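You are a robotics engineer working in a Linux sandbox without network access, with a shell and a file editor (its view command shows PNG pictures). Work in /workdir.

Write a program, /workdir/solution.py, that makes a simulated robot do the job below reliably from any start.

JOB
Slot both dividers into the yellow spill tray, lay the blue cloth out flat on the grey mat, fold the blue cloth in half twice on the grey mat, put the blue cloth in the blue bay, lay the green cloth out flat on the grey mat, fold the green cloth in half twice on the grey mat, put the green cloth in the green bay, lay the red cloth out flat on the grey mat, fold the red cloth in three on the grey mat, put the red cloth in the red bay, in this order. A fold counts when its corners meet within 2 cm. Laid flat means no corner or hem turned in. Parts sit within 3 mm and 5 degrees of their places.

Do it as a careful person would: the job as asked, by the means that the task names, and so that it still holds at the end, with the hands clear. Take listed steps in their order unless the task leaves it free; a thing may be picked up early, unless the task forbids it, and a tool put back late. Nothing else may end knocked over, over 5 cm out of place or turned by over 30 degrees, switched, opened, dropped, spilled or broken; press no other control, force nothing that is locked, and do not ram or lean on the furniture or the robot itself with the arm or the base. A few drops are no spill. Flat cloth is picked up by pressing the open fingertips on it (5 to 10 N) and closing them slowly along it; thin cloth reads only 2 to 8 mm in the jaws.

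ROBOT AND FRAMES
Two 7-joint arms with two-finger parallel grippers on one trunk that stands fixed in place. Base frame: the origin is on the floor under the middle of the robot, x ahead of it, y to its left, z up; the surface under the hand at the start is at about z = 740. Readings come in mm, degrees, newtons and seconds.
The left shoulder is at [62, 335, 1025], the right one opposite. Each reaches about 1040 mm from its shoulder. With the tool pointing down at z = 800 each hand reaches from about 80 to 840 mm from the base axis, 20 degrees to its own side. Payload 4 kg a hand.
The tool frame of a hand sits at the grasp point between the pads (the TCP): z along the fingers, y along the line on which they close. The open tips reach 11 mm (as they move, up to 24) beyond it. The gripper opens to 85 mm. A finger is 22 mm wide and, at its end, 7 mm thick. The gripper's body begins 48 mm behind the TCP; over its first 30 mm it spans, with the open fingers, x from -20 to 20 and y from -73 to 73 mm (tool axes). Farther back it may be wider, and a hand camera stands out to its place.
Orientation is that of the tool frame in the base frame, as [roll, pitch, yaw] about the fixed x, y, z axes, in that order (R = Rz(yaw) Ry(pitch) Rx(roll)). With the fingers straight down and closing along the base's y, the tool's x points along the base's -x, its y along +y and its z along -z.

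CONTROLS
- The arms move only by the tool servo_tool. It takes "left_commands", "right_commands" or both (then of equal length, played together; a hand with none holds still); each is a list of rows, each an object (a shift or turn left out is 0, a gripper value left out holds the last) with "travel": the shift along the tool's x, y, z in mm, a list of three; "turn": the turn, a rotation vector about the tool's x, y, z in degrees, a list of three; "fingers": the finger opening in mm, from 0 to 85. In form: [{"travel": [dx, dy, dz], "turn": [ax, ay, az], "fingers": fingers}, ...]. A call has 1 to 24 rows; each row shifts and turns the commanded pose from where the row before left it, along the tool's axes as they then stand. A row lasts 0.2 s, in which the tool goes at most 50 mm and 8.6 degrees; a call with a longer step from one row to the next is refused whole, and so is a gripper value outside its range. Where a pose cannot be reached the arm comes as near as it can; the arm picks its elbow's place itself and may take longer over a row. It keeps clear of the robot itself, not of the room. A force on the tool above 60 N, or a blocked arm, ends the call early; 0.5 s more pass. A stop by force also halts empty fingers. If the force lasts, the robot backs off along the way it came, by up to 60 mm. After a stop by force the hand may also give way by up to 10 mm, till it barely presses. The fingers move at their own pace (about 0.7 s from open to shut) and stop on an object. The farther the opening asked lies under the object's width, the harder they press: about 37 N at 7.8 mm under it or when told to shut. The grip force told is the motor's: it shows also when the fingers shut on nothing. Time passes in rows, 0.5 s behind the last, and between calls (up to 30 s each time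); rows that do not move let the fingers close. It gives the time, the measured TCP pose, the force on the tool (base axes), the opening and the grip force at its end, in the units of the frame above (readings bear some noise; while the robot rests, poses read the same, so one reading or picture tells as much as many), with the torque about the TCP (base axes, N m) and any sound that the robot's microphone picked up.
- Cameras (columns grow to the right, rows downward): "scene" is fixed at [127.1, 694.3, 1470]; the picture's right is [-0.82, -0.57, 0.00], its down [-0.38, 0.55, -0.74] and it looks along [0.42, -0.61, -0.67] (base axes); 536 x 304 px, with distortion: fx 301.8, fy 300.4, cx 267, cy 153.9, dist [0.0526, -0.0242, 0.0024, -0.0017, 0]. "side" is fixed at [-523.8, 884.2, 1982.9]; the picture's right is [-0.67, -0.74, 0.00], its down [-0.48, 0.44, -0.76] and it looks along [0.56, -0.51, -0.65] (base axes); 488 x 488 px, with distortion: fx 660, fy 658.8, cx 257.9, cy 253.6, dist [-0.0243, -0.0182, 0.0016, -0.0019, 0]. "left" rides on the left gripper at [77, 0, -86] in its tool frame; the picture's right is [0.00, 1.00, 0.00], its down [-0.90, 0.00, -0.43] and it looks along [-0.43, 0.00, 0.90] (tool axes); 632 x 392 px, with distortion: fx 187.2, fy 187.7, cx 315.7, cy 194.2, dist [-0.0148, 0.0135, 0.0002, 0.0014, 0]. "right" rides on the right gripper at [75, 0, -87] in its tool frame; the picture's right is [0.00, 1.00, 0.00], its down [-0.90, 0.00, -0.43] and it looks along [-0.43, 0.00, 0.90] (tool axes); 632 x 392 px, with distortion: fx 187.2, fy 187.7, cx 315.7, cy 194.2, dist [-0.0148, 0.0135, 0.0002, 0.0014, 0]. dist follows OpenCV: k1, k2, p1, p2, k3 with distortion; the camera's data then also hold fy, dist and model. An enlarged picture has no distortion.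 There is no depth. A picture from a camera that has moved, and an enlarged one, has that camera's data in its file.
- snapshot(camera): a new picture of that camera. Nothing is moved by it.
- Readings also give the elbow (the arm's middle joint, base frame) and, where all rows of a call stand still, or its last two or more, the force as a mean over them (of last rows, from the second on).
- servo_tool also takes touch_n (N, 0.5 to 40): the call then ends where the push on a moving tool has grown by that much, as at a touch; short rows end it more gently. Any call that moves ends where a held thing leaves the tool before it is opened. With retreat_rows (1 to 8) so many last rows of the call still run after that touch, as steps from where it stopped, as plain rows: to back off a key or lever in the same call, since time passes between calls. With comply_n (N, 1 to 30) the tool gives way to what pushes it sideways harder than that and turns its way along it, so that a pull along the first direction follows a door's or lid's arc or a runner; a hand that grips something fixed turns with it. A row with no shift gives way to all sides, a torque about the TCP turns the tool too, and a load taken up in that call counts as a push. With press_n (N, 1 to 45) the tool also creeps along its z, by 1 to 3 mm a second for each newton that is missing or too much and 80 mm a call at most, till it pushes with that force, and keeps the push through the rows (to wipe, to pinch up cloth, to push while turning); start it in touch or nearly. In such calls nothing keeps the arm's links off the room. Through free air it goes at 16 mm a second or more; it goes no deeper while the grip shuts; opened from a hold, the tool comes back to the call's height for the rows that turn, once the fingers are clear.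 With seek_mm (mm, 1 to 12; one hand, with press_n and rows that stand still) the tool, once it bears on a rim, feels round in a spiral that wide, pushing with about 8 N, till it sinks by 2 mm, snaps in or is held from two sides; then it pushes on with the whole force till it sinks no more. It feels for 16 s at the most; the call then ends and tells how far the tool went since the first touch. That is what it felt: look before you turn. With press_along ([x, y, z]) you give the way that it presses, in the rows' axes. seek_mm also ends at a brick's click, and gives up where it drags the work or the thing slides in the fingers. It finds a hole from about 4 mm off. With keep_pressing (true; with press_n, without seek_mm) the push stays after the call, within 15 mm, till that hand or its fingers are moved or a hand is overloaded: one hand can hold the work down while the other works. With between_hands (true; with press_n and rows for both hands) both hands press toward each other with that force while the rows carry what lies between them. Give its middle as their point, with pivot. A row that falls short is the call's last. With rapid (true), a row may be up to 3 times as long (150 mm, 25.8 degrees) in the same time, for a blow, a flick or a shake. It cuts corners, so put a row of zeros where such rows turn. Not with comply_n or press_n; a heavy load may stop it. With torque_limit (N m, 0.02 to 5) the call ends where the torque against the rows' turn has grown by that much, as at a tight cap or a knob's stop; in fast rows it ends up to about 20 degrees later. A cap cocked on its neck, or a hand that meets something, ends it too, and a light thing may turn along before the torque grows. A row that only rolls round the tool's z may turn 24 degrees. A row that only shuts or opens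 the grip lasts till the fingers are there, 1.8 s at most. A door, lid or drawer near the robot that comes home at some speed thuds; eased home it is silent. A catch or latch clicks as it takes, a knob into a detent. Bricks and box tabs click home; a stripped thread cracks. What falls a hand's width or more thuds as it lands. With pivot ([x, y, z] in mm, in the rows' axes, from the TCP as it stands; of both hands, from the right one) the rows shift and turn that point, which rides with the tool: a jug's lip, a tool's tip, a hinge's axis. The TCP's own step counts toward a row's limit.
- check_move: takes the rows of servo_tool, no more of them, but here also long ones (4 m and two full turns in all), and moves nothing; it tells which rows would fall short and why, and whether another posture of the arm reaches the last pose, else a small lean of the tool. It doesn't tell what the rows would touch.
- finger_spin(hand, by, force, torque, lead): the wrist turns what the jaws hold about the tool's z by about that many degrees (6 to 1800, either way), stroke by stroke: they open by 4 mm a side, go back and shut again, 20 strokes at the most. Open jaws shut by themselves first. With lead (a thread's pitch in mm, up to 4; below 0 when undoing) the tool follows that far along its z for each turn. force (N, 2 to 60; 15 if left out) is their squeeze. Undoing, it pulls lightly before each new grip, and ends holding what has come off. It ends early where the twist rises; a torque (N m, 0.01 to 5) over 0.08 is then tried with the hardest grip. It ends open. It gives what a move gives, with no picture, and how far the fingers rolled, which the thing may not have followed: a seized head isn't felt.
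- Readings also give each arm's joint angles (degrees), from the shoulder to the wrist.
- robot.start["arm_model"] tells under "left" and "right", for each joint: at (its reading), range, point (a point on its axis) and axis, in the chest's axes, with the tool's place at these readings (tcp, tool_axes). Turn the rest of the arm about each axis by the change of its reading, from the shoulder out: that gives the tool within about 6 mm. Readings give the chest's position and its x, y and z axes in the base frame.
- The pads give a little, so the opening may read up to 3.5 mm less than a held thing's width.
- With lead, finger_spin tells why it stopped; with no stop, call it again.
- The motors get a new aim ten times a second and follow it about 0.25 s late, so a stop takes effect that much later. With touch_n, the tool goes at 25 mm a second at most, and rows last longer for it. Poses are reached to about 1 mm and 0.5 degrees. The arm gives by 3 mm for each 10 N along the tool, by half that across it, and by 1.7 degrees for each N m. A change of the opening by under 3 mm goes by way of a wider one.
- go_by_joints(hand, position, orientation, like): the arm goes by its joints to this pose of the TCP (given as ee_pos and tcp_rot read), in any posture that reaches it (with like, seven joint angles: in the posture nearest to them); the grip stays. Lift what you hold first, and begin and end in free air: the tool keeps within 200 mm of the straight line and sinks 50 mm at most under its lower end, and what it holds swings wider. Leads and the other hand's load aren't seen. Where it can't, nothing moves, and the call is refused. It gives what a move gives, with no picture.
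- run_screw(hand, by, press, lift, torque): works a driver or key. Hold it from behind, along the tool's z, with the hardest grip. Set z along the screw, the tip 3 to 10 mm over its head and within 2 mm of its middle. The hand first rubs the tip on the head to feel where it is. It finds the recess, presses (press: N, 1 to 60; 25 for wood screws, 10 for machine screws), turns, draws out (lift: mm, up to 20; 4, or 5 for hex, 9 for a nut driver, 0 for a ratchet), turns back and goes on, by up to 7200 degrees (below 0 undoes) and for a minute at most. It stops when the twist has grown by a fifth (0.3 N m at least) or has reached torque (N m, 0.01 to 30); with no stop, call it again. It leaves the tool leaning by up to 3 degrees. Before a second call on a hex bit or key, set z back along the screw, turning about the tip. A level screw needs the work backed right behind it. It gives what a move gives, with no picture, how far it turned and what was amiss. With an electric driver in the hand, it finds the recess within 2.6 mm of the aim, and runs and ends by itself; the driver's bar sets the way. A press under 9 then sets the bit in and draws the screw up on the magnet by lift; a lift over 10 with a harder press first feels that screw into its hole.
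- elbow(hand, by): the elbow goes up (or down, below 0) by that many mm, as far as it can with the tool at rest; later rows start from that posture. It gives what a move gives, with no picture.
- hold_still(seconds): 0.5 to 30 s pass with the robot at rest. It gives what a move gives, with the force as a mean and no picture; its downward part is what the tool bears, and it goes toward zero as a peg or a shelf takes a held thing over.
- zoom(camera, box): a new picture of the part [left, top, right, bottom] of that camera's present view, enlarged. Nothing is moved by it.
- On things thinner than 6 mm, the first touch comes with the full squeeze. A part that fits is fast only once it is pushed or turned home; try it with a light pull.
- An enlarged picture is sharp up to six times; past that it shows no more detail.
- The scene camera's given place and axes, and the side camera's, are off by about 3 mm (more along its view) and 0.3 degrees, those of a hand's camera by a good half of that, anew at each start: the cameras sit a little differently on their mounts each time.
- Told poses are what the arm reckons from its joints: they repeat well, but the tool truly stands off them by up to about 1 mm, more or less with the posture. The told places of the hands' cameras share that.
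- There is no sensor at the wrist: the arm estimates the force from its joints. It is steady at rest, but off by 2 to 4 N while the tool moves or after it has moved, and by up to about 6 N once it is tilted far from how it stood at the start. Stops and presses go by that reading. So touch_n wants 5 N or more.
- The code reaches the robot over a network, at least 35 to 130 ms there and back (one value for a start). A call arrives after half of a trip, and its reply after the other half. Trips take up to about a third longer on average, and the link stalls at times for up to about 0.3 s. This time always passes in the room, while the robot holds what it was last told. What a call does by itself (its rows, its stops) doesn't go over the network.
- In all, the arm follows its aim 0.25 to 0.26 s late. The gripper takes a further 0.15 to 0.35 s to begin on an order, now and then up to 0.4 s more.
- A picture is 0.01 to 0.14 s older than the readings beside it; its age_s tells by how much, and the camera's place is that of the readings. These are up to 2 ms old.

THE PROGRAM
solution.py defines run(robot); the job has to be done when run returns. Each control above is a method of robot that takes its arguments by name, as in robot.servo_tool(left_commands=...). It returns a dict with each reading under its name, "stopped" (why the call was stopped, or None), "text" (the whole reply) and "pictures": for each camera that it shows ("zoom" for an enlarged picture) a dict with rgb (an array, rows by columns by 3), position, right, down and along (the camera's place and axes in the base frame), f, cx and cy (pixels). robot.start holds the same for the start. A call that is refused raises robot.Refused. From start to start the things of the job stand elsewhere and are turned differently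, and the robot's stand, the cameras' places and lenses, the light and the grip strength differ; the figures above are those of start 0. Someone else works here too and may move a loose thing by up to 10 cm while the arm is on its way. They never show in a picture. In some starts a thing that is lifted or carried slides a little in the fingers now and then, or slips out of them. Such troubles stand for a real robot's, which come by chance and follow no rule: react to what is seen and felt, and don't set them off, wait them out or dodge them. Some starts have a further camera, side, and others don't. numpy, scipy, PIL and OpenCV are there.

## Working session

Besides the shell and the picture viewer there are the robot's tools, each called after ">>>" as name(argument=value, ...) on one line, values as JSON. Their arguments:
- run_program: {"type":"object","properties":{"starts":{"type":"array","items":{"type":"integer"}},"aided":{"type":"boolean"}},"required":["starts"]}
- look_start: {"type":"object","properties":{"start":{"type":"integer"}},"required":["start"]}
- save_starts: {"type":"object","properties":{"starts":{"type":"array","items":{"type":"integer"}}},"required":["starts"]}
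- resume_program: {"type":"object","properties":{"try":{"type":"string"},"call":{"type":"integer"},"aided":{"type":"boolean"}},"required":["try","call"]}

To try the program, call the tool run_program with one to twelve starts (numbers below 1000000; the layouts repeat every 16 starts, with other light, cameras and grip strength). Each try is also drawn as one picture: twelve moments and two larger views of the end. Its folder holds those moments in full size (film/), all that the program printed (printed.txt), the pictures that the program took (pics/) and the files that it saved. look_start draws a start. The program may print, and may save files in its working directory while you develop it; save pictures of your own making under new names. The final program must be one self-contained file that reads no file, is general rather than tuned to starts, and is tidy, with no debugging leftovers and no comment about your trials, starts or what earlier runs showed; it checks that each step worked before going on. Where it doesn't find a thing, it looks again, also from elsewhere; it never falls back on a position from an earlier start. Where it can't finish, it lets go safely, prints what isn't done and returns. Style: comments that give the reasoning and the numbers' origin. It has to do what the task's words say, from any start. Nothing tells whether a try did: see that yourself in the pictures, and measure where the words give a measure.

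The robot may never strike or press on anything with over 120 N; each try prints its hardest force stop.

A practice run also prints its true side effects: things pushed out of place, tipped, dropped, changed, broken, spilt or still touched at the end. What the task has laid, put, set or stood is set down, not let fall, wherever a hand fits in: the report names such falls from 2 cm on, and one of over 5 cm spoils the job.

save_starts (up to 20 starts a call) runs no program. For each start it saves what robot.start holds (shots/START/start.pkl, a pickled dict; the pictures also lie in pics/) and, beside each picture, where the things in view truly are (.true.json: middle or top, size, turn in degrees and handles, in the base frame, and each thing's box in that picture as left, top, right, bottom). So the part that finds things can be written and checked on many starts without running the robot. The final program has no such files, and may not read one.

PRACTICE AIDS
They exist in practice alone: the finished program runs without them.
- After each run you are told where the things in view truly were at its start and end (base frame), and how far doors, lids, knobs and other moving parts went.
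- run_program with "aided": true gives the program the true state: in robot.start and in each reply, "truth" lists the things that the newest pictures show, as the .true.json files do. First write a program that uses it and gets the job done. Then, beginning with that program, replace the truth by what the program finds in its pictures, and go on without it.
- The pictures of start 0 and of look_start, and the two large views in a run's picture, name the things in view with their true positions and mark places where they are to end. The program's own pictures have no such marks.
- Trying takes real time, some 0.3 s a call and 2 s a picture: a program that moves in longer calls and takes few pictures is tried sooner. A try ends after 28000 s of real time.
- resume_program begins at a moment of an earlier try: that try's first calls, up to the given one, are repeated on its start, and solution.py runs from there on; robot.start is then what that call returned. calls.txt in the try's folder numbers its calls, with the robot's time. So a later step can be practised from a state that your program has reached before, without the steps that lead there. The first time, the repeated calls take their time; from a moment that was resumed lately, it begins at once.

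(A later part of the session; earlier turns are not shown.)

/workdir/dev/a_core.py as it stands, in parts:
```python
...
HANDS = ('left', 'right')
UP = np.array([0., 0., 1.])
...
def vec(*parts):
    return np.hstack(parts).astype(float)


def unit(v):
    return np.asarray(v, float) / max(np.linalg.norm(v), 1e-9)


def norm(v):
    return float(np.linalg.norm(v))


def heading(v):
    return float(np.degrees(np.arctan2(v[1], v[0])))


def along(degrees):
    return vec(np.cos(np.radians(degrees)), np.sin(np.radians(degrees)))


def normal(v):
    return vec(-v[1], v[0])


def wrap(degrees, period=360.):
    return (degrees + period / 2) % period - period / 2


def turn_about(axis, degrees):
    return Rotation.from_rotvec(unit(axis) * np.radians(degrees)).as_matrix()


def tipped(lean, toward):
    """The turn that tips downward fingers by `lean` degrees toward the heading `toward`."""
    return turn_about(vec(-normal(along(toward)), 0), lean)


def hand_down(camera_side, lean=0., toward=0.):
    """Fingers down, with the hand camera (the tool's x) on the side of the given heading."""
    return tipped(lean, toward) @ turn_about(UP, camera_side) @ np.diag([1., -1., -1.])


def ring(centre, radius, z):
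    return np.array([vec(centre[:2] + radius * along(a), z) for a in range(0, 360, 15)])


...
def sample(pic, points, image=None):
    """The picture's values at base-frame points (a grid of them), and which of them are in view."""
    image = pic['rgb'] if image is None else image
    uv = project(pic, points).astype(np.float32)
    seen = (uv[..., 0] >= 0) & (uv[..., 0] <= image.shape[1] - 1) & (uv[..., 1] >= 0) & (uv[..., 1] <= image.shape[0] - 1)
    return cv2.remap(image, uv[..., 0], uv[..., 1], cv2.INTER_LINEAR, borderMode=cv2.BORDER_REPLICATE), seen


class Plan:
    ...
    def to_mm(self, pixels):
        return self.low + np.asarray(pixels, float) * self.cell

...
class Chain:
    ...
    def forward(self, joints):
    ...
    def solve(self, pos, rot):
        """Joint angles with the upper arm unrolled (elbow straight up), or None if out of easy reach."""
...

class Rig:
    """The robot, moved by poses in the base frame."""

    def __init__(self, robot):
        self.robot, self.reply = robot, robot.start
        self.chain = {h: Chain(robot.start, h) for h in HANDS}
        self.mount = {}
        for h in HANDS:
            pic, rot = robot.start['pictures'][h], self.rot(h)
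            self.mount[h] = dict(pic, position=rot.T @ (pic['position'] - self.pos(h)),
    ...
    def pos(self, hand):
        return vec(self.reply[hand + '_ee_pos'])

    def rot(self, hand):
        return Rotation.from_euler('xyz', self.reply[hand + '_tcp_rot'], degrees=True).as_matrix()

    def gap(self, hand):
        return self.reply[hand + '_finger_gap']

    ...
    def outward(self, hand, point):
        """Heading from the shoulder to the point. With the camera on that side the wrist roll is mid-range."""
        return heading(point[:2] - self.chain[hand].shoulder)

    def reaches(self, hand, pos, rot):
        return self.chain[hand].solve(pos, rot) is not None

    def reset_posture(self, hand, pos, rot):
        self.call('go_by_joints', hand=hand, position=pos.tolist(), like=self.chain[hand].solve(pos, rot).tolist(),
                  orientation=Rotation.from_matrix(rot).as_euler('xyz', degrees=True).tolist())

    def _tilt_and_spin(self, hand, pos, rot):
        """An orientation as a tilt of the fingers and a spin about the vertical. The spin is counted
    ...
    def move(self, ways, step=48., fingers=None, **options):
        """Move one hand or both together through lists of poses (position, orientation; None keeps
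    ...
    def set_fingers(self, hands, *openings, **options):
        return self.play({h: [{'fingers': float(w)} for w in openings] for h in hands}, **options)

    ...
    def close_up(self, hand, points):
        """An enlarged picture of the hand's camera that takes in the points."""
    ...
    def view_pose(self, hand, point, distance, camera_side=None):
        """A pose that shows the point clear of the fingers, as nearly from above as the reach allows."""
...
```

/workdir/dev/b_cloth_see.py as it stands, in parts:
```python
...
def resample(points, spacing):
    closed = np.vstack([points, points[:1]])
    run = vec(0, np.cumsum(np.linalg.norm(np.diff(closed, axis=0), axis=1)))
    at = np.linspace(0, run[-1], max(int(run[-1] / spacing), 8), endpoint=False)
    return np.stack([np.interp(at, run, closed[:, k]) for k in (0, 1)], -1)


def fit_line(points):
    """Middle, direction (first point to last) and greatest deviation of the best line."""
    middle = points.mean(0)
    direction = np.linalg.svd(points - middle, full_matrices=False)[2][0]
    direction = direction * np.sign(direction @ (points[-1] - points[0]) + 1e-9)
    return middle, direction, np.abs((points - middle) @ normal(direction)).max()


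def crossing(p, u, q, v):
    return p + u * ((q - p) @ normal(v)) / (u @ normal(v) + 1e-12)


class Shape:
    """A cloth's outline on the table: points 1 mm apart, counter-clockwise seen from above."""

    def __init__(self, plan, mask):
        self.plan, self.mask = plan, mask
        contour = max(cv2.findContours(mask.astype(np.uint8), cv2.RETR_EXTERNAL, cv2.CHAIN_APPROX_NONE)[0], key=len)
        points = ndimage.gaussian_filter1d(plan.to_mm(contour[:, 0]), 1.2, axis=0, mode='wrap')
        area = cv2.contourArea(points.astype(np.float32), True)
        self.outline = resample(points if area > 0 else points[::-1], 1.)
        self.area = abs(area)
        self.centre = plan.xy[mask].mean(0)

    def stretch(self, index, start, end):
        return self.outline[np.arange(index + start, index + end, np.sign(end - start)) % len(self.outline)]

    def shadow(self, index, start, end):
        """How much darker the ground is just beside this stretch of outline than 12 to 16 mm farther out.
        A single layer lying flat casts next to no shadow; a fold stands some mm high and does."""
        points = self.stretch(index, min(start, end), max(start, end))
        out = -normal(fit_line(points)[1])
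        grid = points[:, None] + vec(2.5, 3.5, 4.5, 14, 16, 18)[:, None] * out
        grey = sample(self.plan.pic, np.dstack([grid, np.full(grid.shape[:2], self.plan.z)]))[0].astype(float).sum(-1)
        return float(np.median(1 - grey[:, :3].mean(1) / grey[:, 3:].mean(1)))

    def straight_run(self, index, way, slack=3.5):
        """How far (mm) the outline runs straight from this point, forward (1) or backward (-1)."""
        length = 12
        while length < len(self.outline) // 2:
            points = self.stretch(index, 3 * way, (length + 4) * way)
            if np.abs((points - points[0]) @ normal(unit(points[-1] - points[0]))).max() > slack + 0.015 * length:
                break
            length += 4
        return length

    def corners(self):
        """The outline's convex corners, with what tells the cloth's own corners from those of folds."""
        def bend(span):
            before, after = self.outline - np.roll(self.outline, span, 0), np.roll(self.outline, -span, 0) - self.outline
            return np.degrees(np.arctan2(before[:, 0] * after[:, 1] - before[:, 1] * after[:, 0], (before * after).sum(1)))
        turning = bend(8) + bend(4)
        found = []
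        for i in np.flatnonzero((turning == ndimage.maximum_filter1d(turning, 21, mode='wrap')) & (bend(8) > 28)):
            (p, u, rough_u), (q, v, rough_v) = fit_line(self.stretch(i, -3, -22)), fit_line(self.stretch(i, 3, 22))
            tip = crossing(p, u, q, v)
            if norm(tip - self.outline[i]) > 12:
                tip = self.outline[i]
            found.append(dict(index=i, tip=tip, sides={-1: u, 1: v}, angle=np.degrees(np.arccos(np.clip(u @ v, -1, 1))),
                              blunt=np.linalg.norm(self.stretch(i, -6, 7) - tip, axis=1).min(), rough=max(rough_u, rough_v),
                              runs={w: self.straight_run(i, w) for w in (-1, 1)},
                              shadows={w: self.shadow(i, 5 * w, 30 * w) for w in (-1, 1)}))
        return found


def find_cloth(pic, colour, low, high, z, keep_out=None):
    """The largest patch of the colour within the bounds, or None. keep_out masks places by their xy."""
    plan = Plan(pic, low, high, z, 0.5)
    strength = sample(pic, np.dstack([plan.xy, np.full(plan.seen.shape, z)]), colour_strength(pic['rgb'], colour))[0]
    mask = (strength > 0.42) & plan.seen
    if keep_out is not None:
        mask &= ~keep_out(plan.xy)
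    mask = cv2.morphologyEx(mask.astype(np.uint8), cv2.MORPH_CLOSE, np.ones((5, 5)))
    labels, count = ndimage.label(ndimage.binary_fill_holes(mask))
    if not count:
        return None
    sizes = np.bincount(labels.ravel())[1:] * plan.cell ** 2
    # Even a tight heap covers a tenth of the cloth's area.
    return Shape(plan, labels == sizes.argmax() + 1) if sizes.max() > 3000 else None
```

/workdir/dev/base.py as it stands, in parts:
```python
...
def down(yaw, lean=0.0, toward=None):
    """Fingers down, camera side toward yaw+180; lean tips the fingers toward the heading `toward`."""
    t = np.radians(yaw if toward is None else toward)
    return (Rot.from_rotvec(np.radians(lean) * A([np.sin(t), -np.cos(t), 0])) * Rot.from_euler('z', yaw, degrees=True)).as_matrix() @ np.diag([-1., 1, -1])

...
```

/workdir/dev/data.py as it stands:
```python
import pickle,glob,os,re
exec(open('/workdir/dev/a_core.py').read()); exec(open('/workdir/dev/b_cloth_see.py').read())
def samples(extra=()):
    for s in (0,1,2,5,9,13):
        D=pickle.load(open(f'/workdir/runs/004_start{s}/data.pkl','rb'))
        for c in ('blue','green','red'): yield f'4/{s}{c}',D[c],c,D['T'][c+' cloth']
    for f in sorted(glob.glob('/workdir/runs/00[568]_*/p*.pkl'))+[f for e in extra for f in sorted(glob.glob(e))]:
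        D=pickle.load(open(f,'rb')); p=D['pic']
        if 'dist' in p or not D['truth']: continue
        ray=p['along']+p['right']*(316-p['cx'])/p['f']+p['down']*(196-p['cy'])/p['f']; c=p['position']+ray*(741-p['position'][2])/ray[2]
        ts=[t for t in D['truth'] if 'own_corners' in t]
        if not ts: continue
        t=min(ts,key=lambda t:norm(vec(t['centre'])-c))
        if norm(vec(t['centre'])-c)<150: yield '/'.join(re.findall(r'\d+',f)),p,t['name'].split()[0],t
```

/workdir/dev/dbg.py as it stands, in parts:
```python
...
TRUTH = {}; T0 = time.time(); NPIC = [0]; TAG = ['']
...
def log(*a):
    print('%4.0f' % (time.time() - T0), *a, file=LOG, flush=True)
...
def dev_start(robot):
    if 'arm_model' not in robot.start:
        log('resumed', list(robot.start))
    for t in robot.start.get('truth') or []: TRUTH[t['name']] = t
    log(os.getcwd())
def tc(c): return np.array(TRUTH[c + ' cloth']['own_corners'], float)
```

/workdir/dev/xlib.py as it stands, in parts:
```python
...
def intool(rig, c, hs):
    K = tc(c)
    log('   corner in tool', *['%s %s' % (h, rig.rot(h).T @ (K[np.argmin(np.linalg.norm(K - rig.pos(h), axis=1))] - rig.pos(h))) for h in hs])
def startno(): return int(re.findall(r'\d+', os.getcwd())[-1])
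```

View /tmp/m.png

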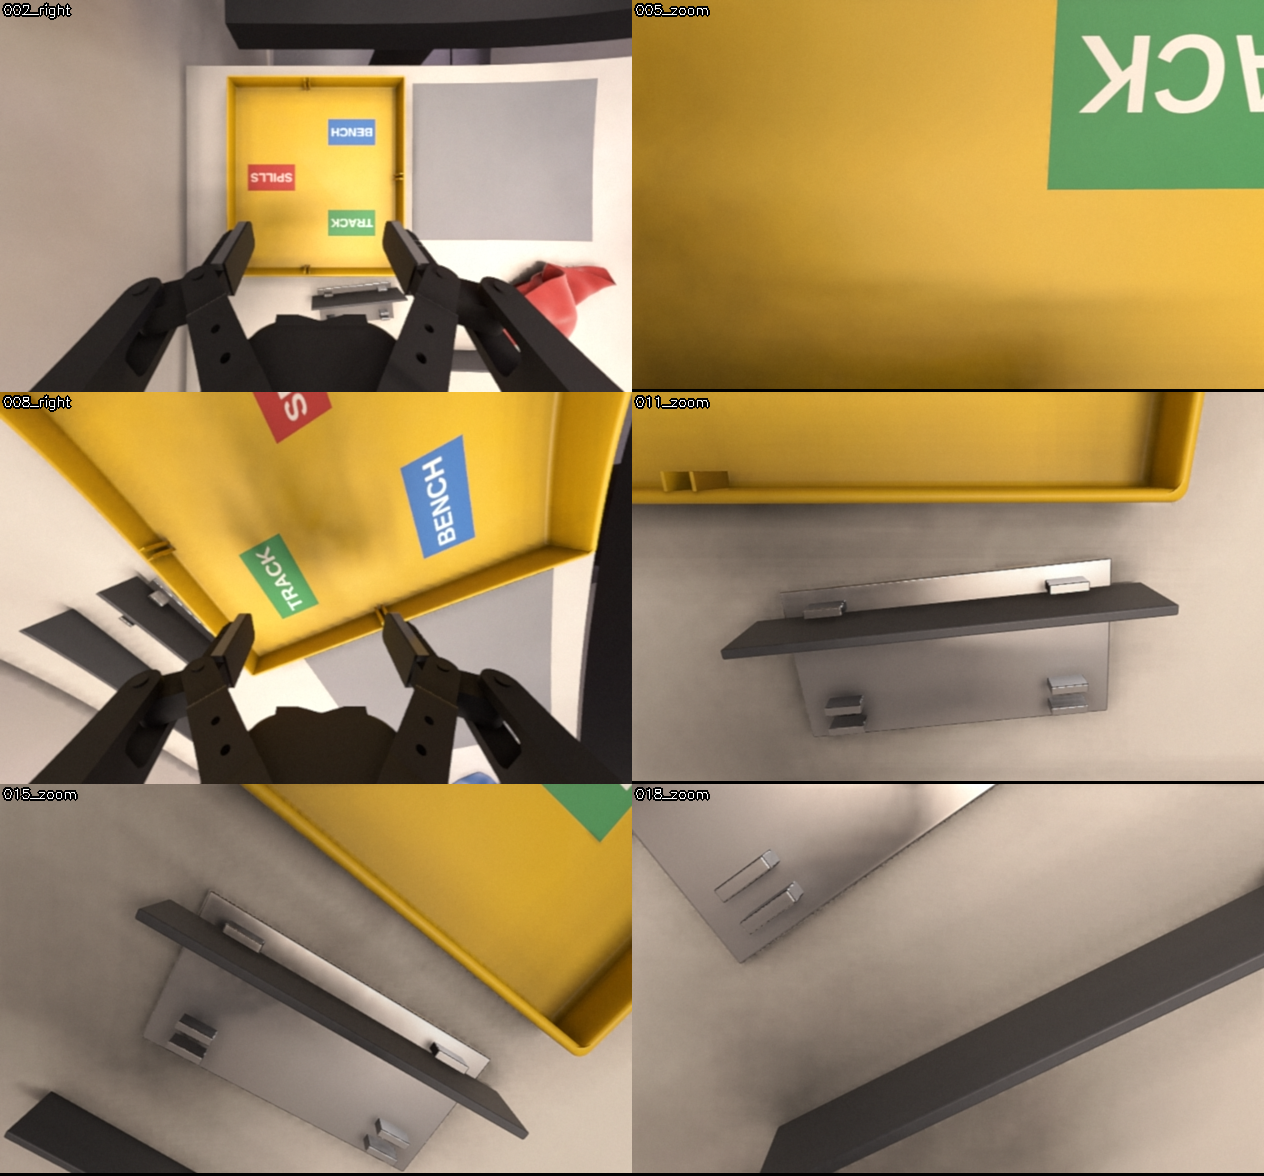

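```bash
cd /workdir; python3 - <<'E'
import re
s=open('dev/b_cloth_see.py').read()
a=s.index('class Shape:'); b=s.index('def find_cloth')
new='''class Shape:
    """A cloth's outline on the table: points 1 mm apart, counter-clockwise seen from above."""

    def __init__(self, plan, mask):
        self.plan, self.mask = plan, mask
        contour = max(cv2.findContours(mask.astype(np.uint8), cv2.RETR_EXTERNAL, cv2.CHAIN_APPROX_NONE)[0], key=len)
        points = ndimage.gaussian_filter1d(plan.to_mm(contour[:, 0]), 1.2, axis=0, mode='wrap')
        area = cv2.contourArea(points.astype(np.float32), True)
        self.outline = resample(points if area > 0 else points[::-1], 1.)
        self.area = abs(area)
        self.centre = plan.xy[mask].mean(0)
        tangent = np.roll(self.outline, -6, 0) - np.roll(self.outline, 6, 0)
        self.inward = np.stack([-tangent[:, 1], tangent[:, 0]], -1) / (np.linalg.norm(tangent, axis=1)[:, None] + 1e-9)
        # How much darker the ground is just beside the outline than 15 mm out. A single layer
        # lying flat casts next to no shadow; a fold stands some mm high and does.
        grey = self.brightness(self.outline[:, None] - vec(2.5, 3.5, 4.5, 14, 16, 18)[:, None] * self.inward[:, None])
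        self.shadow = ndimage.median_filter(1 - grey[:, :3].mean(1) / grey[:, 3:].mean(1), 21, mode='wrap')
        self.corners = self._corners()

    def brightness(self, grid):
        return sample(self.plan.pic, np.dstack([grid, np.full(grid.shape[:2], self.plan.z)]))[0].astype(float).sum(-1) + 1

    def span(self, index, start, end):
        return np.arange(index + start, index + end, np.sign(end - start)) % len(self.outline)

    def bend(self, reach):
        before, after = self.outline - np.roll(self.outline, reach, 0), np.roll(self.outline, -reach, 0) - self.outline
        return np.degrees(np.arctan2(before[:, 0] * after[:, 1] - before[:, 1] * after[:, 0], (before * after).sum(1)))

    def _corners(self):
        """The outline's convex corners. The cloth's own are sharp right angles that cast no shadow;
        where a fold meets a hem, one side has a shadow or the angle is another."""
        bend = self.bend(8)
        turning = bend + self.bend(4)
        found = []
        for i in np.flatnonzero((turning == ndimage.maximum_filter1d(turning, 21, mode='wrap')) & (bend > 28)):
            (p, u, _), (q, v, _) = (fit_line(self.outline[self.span(i, 3 * w, 22 * w)]) for w in (-1, 1))
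            tip = crossing(p, u, q, v)
            if norm(tip - self.outline[i]) > 12:
                tip = self.outline[i]
            angle = np.degrees(np.arccos(np.clip(u @ v, -1, 1)))
            blunt = np.linalg.norm(self.outline[self.span(i, -6, 7)] - tip, axis=1).min()
            shadow = max(self.shadow[(i + 17 * w) % len(bend)] for w in (-1, 1))
            hems = {}
            for w in (-1, 1):
                way = self.span(i, 12 * w, 330 * w)
                ends = (np.abs(bend[way]) > 24) | (self.shadow[way] > 0.16)
                hems[w] = 12 + int(np.argmax(ends) if ends.any() else len(way))
            doubt = max(abs(angle - 91) / 12, shadow / 0.1, blunt / 2.5, 22 / min(hems.values()))
            found.append(dict(index=i, tip=tip, sides={-1: u, 1: v}, angle=angle, hems=hems, doubt=doubt))
        return found

    def unevenness(self, point, inward):
        """The greatest step in brightness (as a share) where the inner fingertip would come down."""
        grid = point + np.arange(5, 40, 2.)[:, None, None] * inward + np.arange(-10, 11, 2.)[:, None] * normal(inward)
        grey = ndimage.gaussian_filter(np.log(self.brightness(grid)), 0.8)
        return float(np.hypot(*np.gradient(grey)).max() * 2)


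'''
open('dev/b_cloth_see.py','w').write(s[:a]+new+s[b:])

s=open('dev/a_core.py').read()
s=s.replace('''class Rig:
''','''def body(chain, pos, rot):
    """The forearm, hand and camera at a pose, as spheres (x, y, z, radius), or None if out of easy reach."""
    joints = chain.solve(pos, rot)
    if joints is None:
        return None
    points = chain.forward(joints)[2]
    links = np.vstack([np.linspace(points[3], points[5], 6), np.linspace(points[5], points[6], 4)])
    hand = np.array([[0, 0, 5, 18], [0, 30, -40, 24], [0, -30, -40, 24], [0, 0, -90, 42], [76, 25, -100, 28], [76, -25, -100, 28]])
    return np.vstack([np.c_[links, np.full(len(links), 50)], np.c_[pos + hand[:, :3] @ rot.T, hand[:, 3]]])


class Rig:
''')
s=s.replace('''    def reset_posture(''','''    def clearance(self, poses):
        """The room (mm) between the arms at these poses; far below zero if one of them is out of reach."""
        a, b = (body(self.chain[h], *poses[h]) for h in HANDS)
        if a is None or b is None:
            return -1000.
        return float((np.linalg.norm(a[:, None, :3] - b[:, :3], axis=2) - a[:, 3:] - b[:, 3]).min())

    def reset_posture(''')
open('dev/a_core.py','w').write(s)
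E
cat > /tmp/c.py <<'E'
exec(open('/workdir/dev/data.py').read())
import time
rows=[]
for name,p,c,t in samples():
    ctr=vec(t['centre'])[:2]; S=find_cloth(p,c,ctr-230,ctr+230,742)
    K=np.array(t['own_corners'],float)
    out=[]
    for k in S.corners:
        d=np.linalg.norm(K[:,:2]-k['tip'],axis=1); true=d.min()<8 and K[d.argmin(),2]<748
        rows.append((true,k['doubt']))
        if k['doubt']<1.3 or true: out.append('%s%.1f(%d,%d)'%('T' if true else 'f',k['doubt'],k['hems'][-1],k['hems'][1]))
    print(name,*out)
R=np.array(rows)
for th in (.6,.8,1,1.3,1.6): print(th,((R[:,1]<th)&(R[:,0]==1)).sum(),((R[:,1]<th)&(R[:,0]==0)).sum(),R[:,0].sum())
E
python3 /tmp/c.py
```

```text
4/0blue T0.8(68,133) T0.3(106,70) f1.1(20,68)
4/0green T6.1(12,12) T0.6(57,65)
4/0red T0.6(64,103) T0.9(32,40)
4/1blue T0.6(199,246) T0.3(246,90)
4/1green T6.6(12,12) T1.2(18,54)
4/1red T0.5(62,59) T1.2(73,80)
4/2blue T1.0(35,111) T0.6(40,71)
4/2green T4.4(12,12) T0.9(39,38)
4/2red T0.6(55,41) T1.4(98,36)
4/5blue T0.6(87,241) T0.4(240,68)
4/5green T0.6(65,68)
4/5red T0.7(62,37) T0.6(89,82)
4/9blue T0.6(190,161) T0.7(32,62)
4/9green T6.2(12,12) T0.5(56,52)
4/9red T1.4(120,25) T0.7(91,49)
4/13blue T0.6(67,112) T0.9(33,83)
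4/13green T0.8(27,39)
4/13red T0.5(81,43) T2.1(82,12)
005/0/010 T0.7(171,215) f1.2(18,38)
005/0/018 T1.0(37,116) T1.1(36,158) f1.1(51,20)
005/0/026
005/1/010 T0.7(45,232) f1.2(21,208)
005/1/018 f0.9(88,36)
005/1/026 T3.0(147,12) f1.3(183,24)
005/4/018 T0.7(62,107) T1.6(21,14)
005/4/026 T0.9(114,134) T2.2(12,12)
005/9/010 T1.6(17,17) T0.7(34,85) f1.2(246,28)
005/9/018 T2.5(53,12)
005/9/026 T1.3(134,189)
006/25/012 T1.2(18,19)
006/25/023 f0.7(139,78)
006/25/033 f0.6(156,76) T4.3(12,12)
006/25/043 f0.7(154,77) T4.6(12,12)
006/25/053 f0.7(160,76) T4.7(12,12)
006/41/032 T0.7(31,41) T1.0(83,23)
006/41/043 f1.3(155,17) T0.7(31,34) T1.0(82,23)
006/41/054 T2.3(12,12)
006/9/012 T3.0(18,12) f1.1(69,40)
006/9/032 T5.4(29,12) T1.6(14,21)
006/9/042 T0.4(51,52)
006/9/052
008/25/011 T1.5(18,43) f1.0(83,36)
008/25/020 T0.6(54,128)
008/25/029 T0.6(79,207)
008/25/038 T0.6(243,253) T0.6(253,202)
008/41/011 T0.6(130,251)
008/41/020 T1.0(55,21) T0.9(77,57) T1.3(17,74)
008/41/029 T0.8(28,77) f1.2(96,31)
008/41/038 f0.8(48,42)
008/9/011 T0.9(55,103) T3.7(12,230)
008/9/020 T2.5(12,249) T0.4(249,254) T0.6(255,181)
008/9/029 T6.3(12,12) T0.5(242,108) T0.6(42,141)
008/9/038 T0.5(215,251) T0.7(251,148)
0.6 18 0 80.0
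0.8 38 4 80.0
1 49 6 80.0
1.3 56 16 80.0
1.6 62 38 80.0
```

```bash
cd /workdir; cat > dev/d_cloth.py <<'E'


# ---------------------------------------------------------------- handling cloth

TIP = 24.  # The shut fingertips end this far beyond the TCP.
P = dict(bite=18., pitch=0., low=5., sweep=35., side=14.)


def tip_pose(point, z, rot):
    """The pose with the shut fingertips over the point and their lowest edge at height z."""
    return vec(point, z + 11 * abs(rot[2, 0]) + 7 * abs(rot[2, 1])) - TIP * rot[:, 2], rot


class Cloth:
    def __init__(self, rig, room, colour, size):
        self.rig, self.room, self.colour, self.size = rig, room, colour, size
        self.mat, self.z = room.mat[:2], room.mat[2]

    def park(self, hand):
        side = 1 if hand == 'left' else -1
        return vec(self.mat + [0, 290 * side], self.z + 220), hand_down(0)

    def look(self, centre=None, radius=190):
        rig = self.rig
        centre = vec(self.mat if centre is None else centre, self.z)
        poses = dict(left=rig.view_pose('left', centre, 400, 0), right=self.park('right'))
        rig.move(poses, fingers=85)
        for h in HANDS:
            if abs(rig.reply[h + '_joint angles'][2]) > 25:
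                rig.reset_posture(h, *poses[h])
        pic = rig.close_up('left', ring(centre, radius, self.z))
        return find_cloth(pic, self.colour, centre[:2] - 300, centre[:2] + 300, self.z + 1, self.room.over_tray)

    def pinch(self, poses, width):
        rig = self.rig
        rig.move({h: [(pos + 70 * UP, rot), (pos + 2 * UP, rot)] for h, (pos, rot) in poses.items()}, fingers=width)
        rig.set_fingers(poses, *[width] * 6, press_n=7)
        rig.set_fingers(poses, 0, press_n=7)
        return all(rig.gap(h) > 0.4 for h in poses)

    def let_go(self, hands, ahead):
        rig = self.rig
        rig.set_fingers(hands, 16)
        rig.move({h: [(rig.pos(h) + vec(P['sweep'] * ahead, 0), None), (rig.pos(h) + vec((P['sweep'] + 10) * ahead, 70), None)] for h in hands}, step=20, fingers=30)

    def drag_out(self, point, inward):
        """Lift the cloth by one place till it hangs free, and trail it onto the mat from the left."""
        rig = self.rig
        out = rig.outward('left', point)
        side = out + wrap(heading(inward) + 90 - out, 180)
        for lean in (0, 8, 16, 24, 32):
            pose = tip_pose(point, self.z, hand_down(side, lean, out + wrap(side - out, 180)))
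            if rig.reaches('left', *pose):
                break
        if not self.pinch({'left': pose}, 44):
            rig.move({'left': (rig.pos('left') + 60 * UP, None)}, fingers=44)
            return
        x = np.clip(self.mat[0], 400, 450)
        rot = hand_down(0)
        rig.move({'left': [(rig.pos('left') + 150 * UP, None)]
                  + [tip_pose(vec(x, self.mat[1] + y), self.z + z, rot) for y, z in ((320, 1.42 * self.size), (0, 90), (-140, 8))]}, step=40)
        self.let_go(['left'], vec(0, -1))

    def plan_pair(self, grips, track):
        """Choose which hand takes which grip, and on which side its camera is."""
        rig, best = self.rig, None
        for ahead, pair in itertools.product((0, -90), (grips, grips[::-1])):
            axis = heading(pair[0]['point'] - pair[1]['point'])
            swing = wrap(ahead + 90 - axis)
            for sides, splay in itertools.product(itertools.product((90, -90), repeat=2), (0, 12, 24)):
                start, rots = {}, {}
                for h, grip, side, toward in zip(HANDS, pair, sides, (axis + 180, axis)):
                    spin = heading(grip['inward']) + side
                    rot = hand_down(spin, splay, toward + wrap(spin - toward, 180))
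                    start[h], rots[h] = tip_pose(grip['point'], self.z, rot), turn_about(UP, swing) @ rot
                steps = [{h: tip_pose(xy, z, tipped(pitch, ahead + 180) @ rots[h]) for h, xy in zip(HANDS, points)}
                         for points, z, pitch in track(pair, along(ahead))]
                room = min(rig.clearance(s) for s in [start] + steps)
                score = min(room, 40) - 0.1 * abs(swing) - 0.5 * splay - (15 if ahead else 0)
                if room > 0 and (best is None or score > best[0]) and all(
                        abs(rig._tilt_and_spin(h, *steps[0][h])[3] - rig._tilt_and_spin(h, *start[h])[3] - swing) < 90 for h in HANDS):
                    best = score, start, steps, ahead, swing, splay, room, sides
        return best

    def lay(self, grips, length):
        """Lift the cloth by two places of one hem, `length` apart along it, and trail it onto the mat."""
        rig, half = self.rig, self.size / 2

        def track(pair, ahead):
            hang = np.hypot(self.size, self.size - length)
            across = half - P['side'] - length / 2
            across *= pair[0]['corner'] - pair[1]['corner']
            back, end = (185 if ahead[0] > 0.5 else 260), half - P['bite'] + 3
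            return [([self.mat + s * ahead + (across + side * length / 2) * normal(ahead) for side in (1, -1)], self.z + z, pitch)
                    for s, z, pitch in ((-back, hang + 10, 0), (20 - back, hang - 25, 0), (end - 70, 50, P['pitch'] / 2), (end - 30, 20, P['pitch']), (end, P['low'], P['pitch']))]
        plan = self.plan_pair(grips, track)
        log('PLAN', plan and plan[3:])
        if plan is None:
            return False
        _, start, steps, ahead = plan[:4]
        if not self.pinch(start, P['bite'] + 12):
            rig.move({h: (rig.pos(h) + 60 * UP, None) for h in HANDS}, fingers=40)
            return True
        rig.move({h: [(start[h][0] + 140 * UP, None), steps[0][h]] for h in HANDS}, step=45)
        intool(rig, self.colour, HANDS)
        rig.move({h: [s[h] for s in steps[1:]] for h in HANDS}, step=35)
        self.let_go(HANDS, along(ahead))
        return True

    def hem_grip(self, shape, corner, way, distance, at_corner):
        index = (corner['index'] + way * int(distance)) % len(shape.outline)
        inward = shape.inward[index]
        edge = shape.outline[index]
        return dict(point=edge + (P['bite'] / 2 - 6) * inward, inward=inward, corner=at_corner, uneven=shape.unevenness(edge, inward))

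    def options(self, shape):
        own = [c for c in shape.corners if c['doubt'] < 1.15]
        found = []
        for c, way in itertools.product(own, (-1, 1)):
            first = self.hem_grip(shape, c, way, P['side'], 1)
            ends = [((o['index'] - c['index']) * way) % len(shape.outline) for o in own if o is not c]
            whole = [e for e in ends if abs(e - self.size) < 22 and c['hems'][way] > e - 25]
            if whole:
                if way == 1:
                    found.append((400 - 50 * c['doubt'], [first, self.hem_grip(shape, c, way, whole[0] - P['side'], 1)]))
                continue
            for d in range(min(c['hems'][way] - 12, int(self.size) - 20), 115, -15):
                second = self.hem_grip(shape, c, way, d, 0)
                found.append((d - 80 * c['doubt'] - 300 * max(second['uneven'] - 0.08, 0), [first, second]))
        return sorted(found, key=lambda f: -f[0])
E
sed -i '1i import itertools\n' dev/a_core.py
cat > dev/x4.py <<'E'
class Room:
    def __init__(self):
        self.mat = vec(TRUTH['grey mat']['top']); self.tray = vec(TRUTH['spill tray']['centre'])
    def over_tray(self, xy):
        return (np.abs(xy - self.tray[:2]) < [178, 159]).all(-1)
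def state(c):
    K = tc(c); log('STATE', TRUTH[c + ' cloth']['lies_open'], TRUTH[c + ' cloth']['top_z'], 'edges', np.linalg.norm(K - np.roll(K, 1, 0), axis=1), K.tolist())
def run(robot):
    dev_start(robot); rig = Rig(robot); room = Room()
    log(os.path.exists('/workdir/shots/0/start.pkl'), os.cpu_count())
    rng = np.random.default_rng(startno())
    c = 'blue'; C = Cloth(rig, room, c, 260)
    for h in HANDS: rig.reset_posture(h, *C.park(h))
    where = vec(TRUTH[c + ' cloth']['centre'])[:2]
    for it in range(9):
        shape = C.look(where); state(c)
        if time.time() - T0 > 1000 or it == 8: break
        log('corners', [(k['tip'].round().tolist(), round(k['doubt'], 1), k['hems']) for k in shape.corners if k['doubt'] < 1.5], 'area', shape.area)
        P.update(bite=rng.choice([12, 18, 26]), pitch=rng.choice([0, 20]), low=rng.choice([3, 7]), sweep=rng.choice([0, 35, 35]))
        done = False
        for score, grips in C.options(shape)[:4]:
            length = norm(grips[0]['point'] - grips[1]['point'])
            TAG[0] = 'L%d b%d p%d h%d s%d' % (length, P['bite'], P['pitch'], P['low'], P['sweep']); log('OP', TAG[0], score, grips)
            t = time.process_time()
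            done = C.lay(grips, length + 2)
            if not done and P['pitch']:
                P['pitch'] = 0; TAG[0] += ' nopitch'; done = C.lay(grips, length + 2)
            if done: break
        where = None
        if not done:
            k = min(shape.corners, key=lambda k: k['doubt'] + rng.uniform(0, .4)); d = unit(k['sides'][1] + k['sides'][-1])
            TAG[0] = 'single %.1f' % k['doubt']; log('OP', TAG[0])
            C.drag_out(k['tip'] + 16 * d, d)
            where = C.mat + [0, 30]
        if norm(vec(TRUTH[c + ' cloth']['centre'])[:2] - C.mat) > 150: where = vec(TRUTH[c + ' cloth']['centre'])[:2]
E
cat dev/a_core.py dev/b_cloth_see.py dev/d_cloth.py dev/dbg.py dev/xlib.py dev/x4.py > solution.py; python3 -c "import solution"; rm -f log.txt
```

```text
(no output)
```

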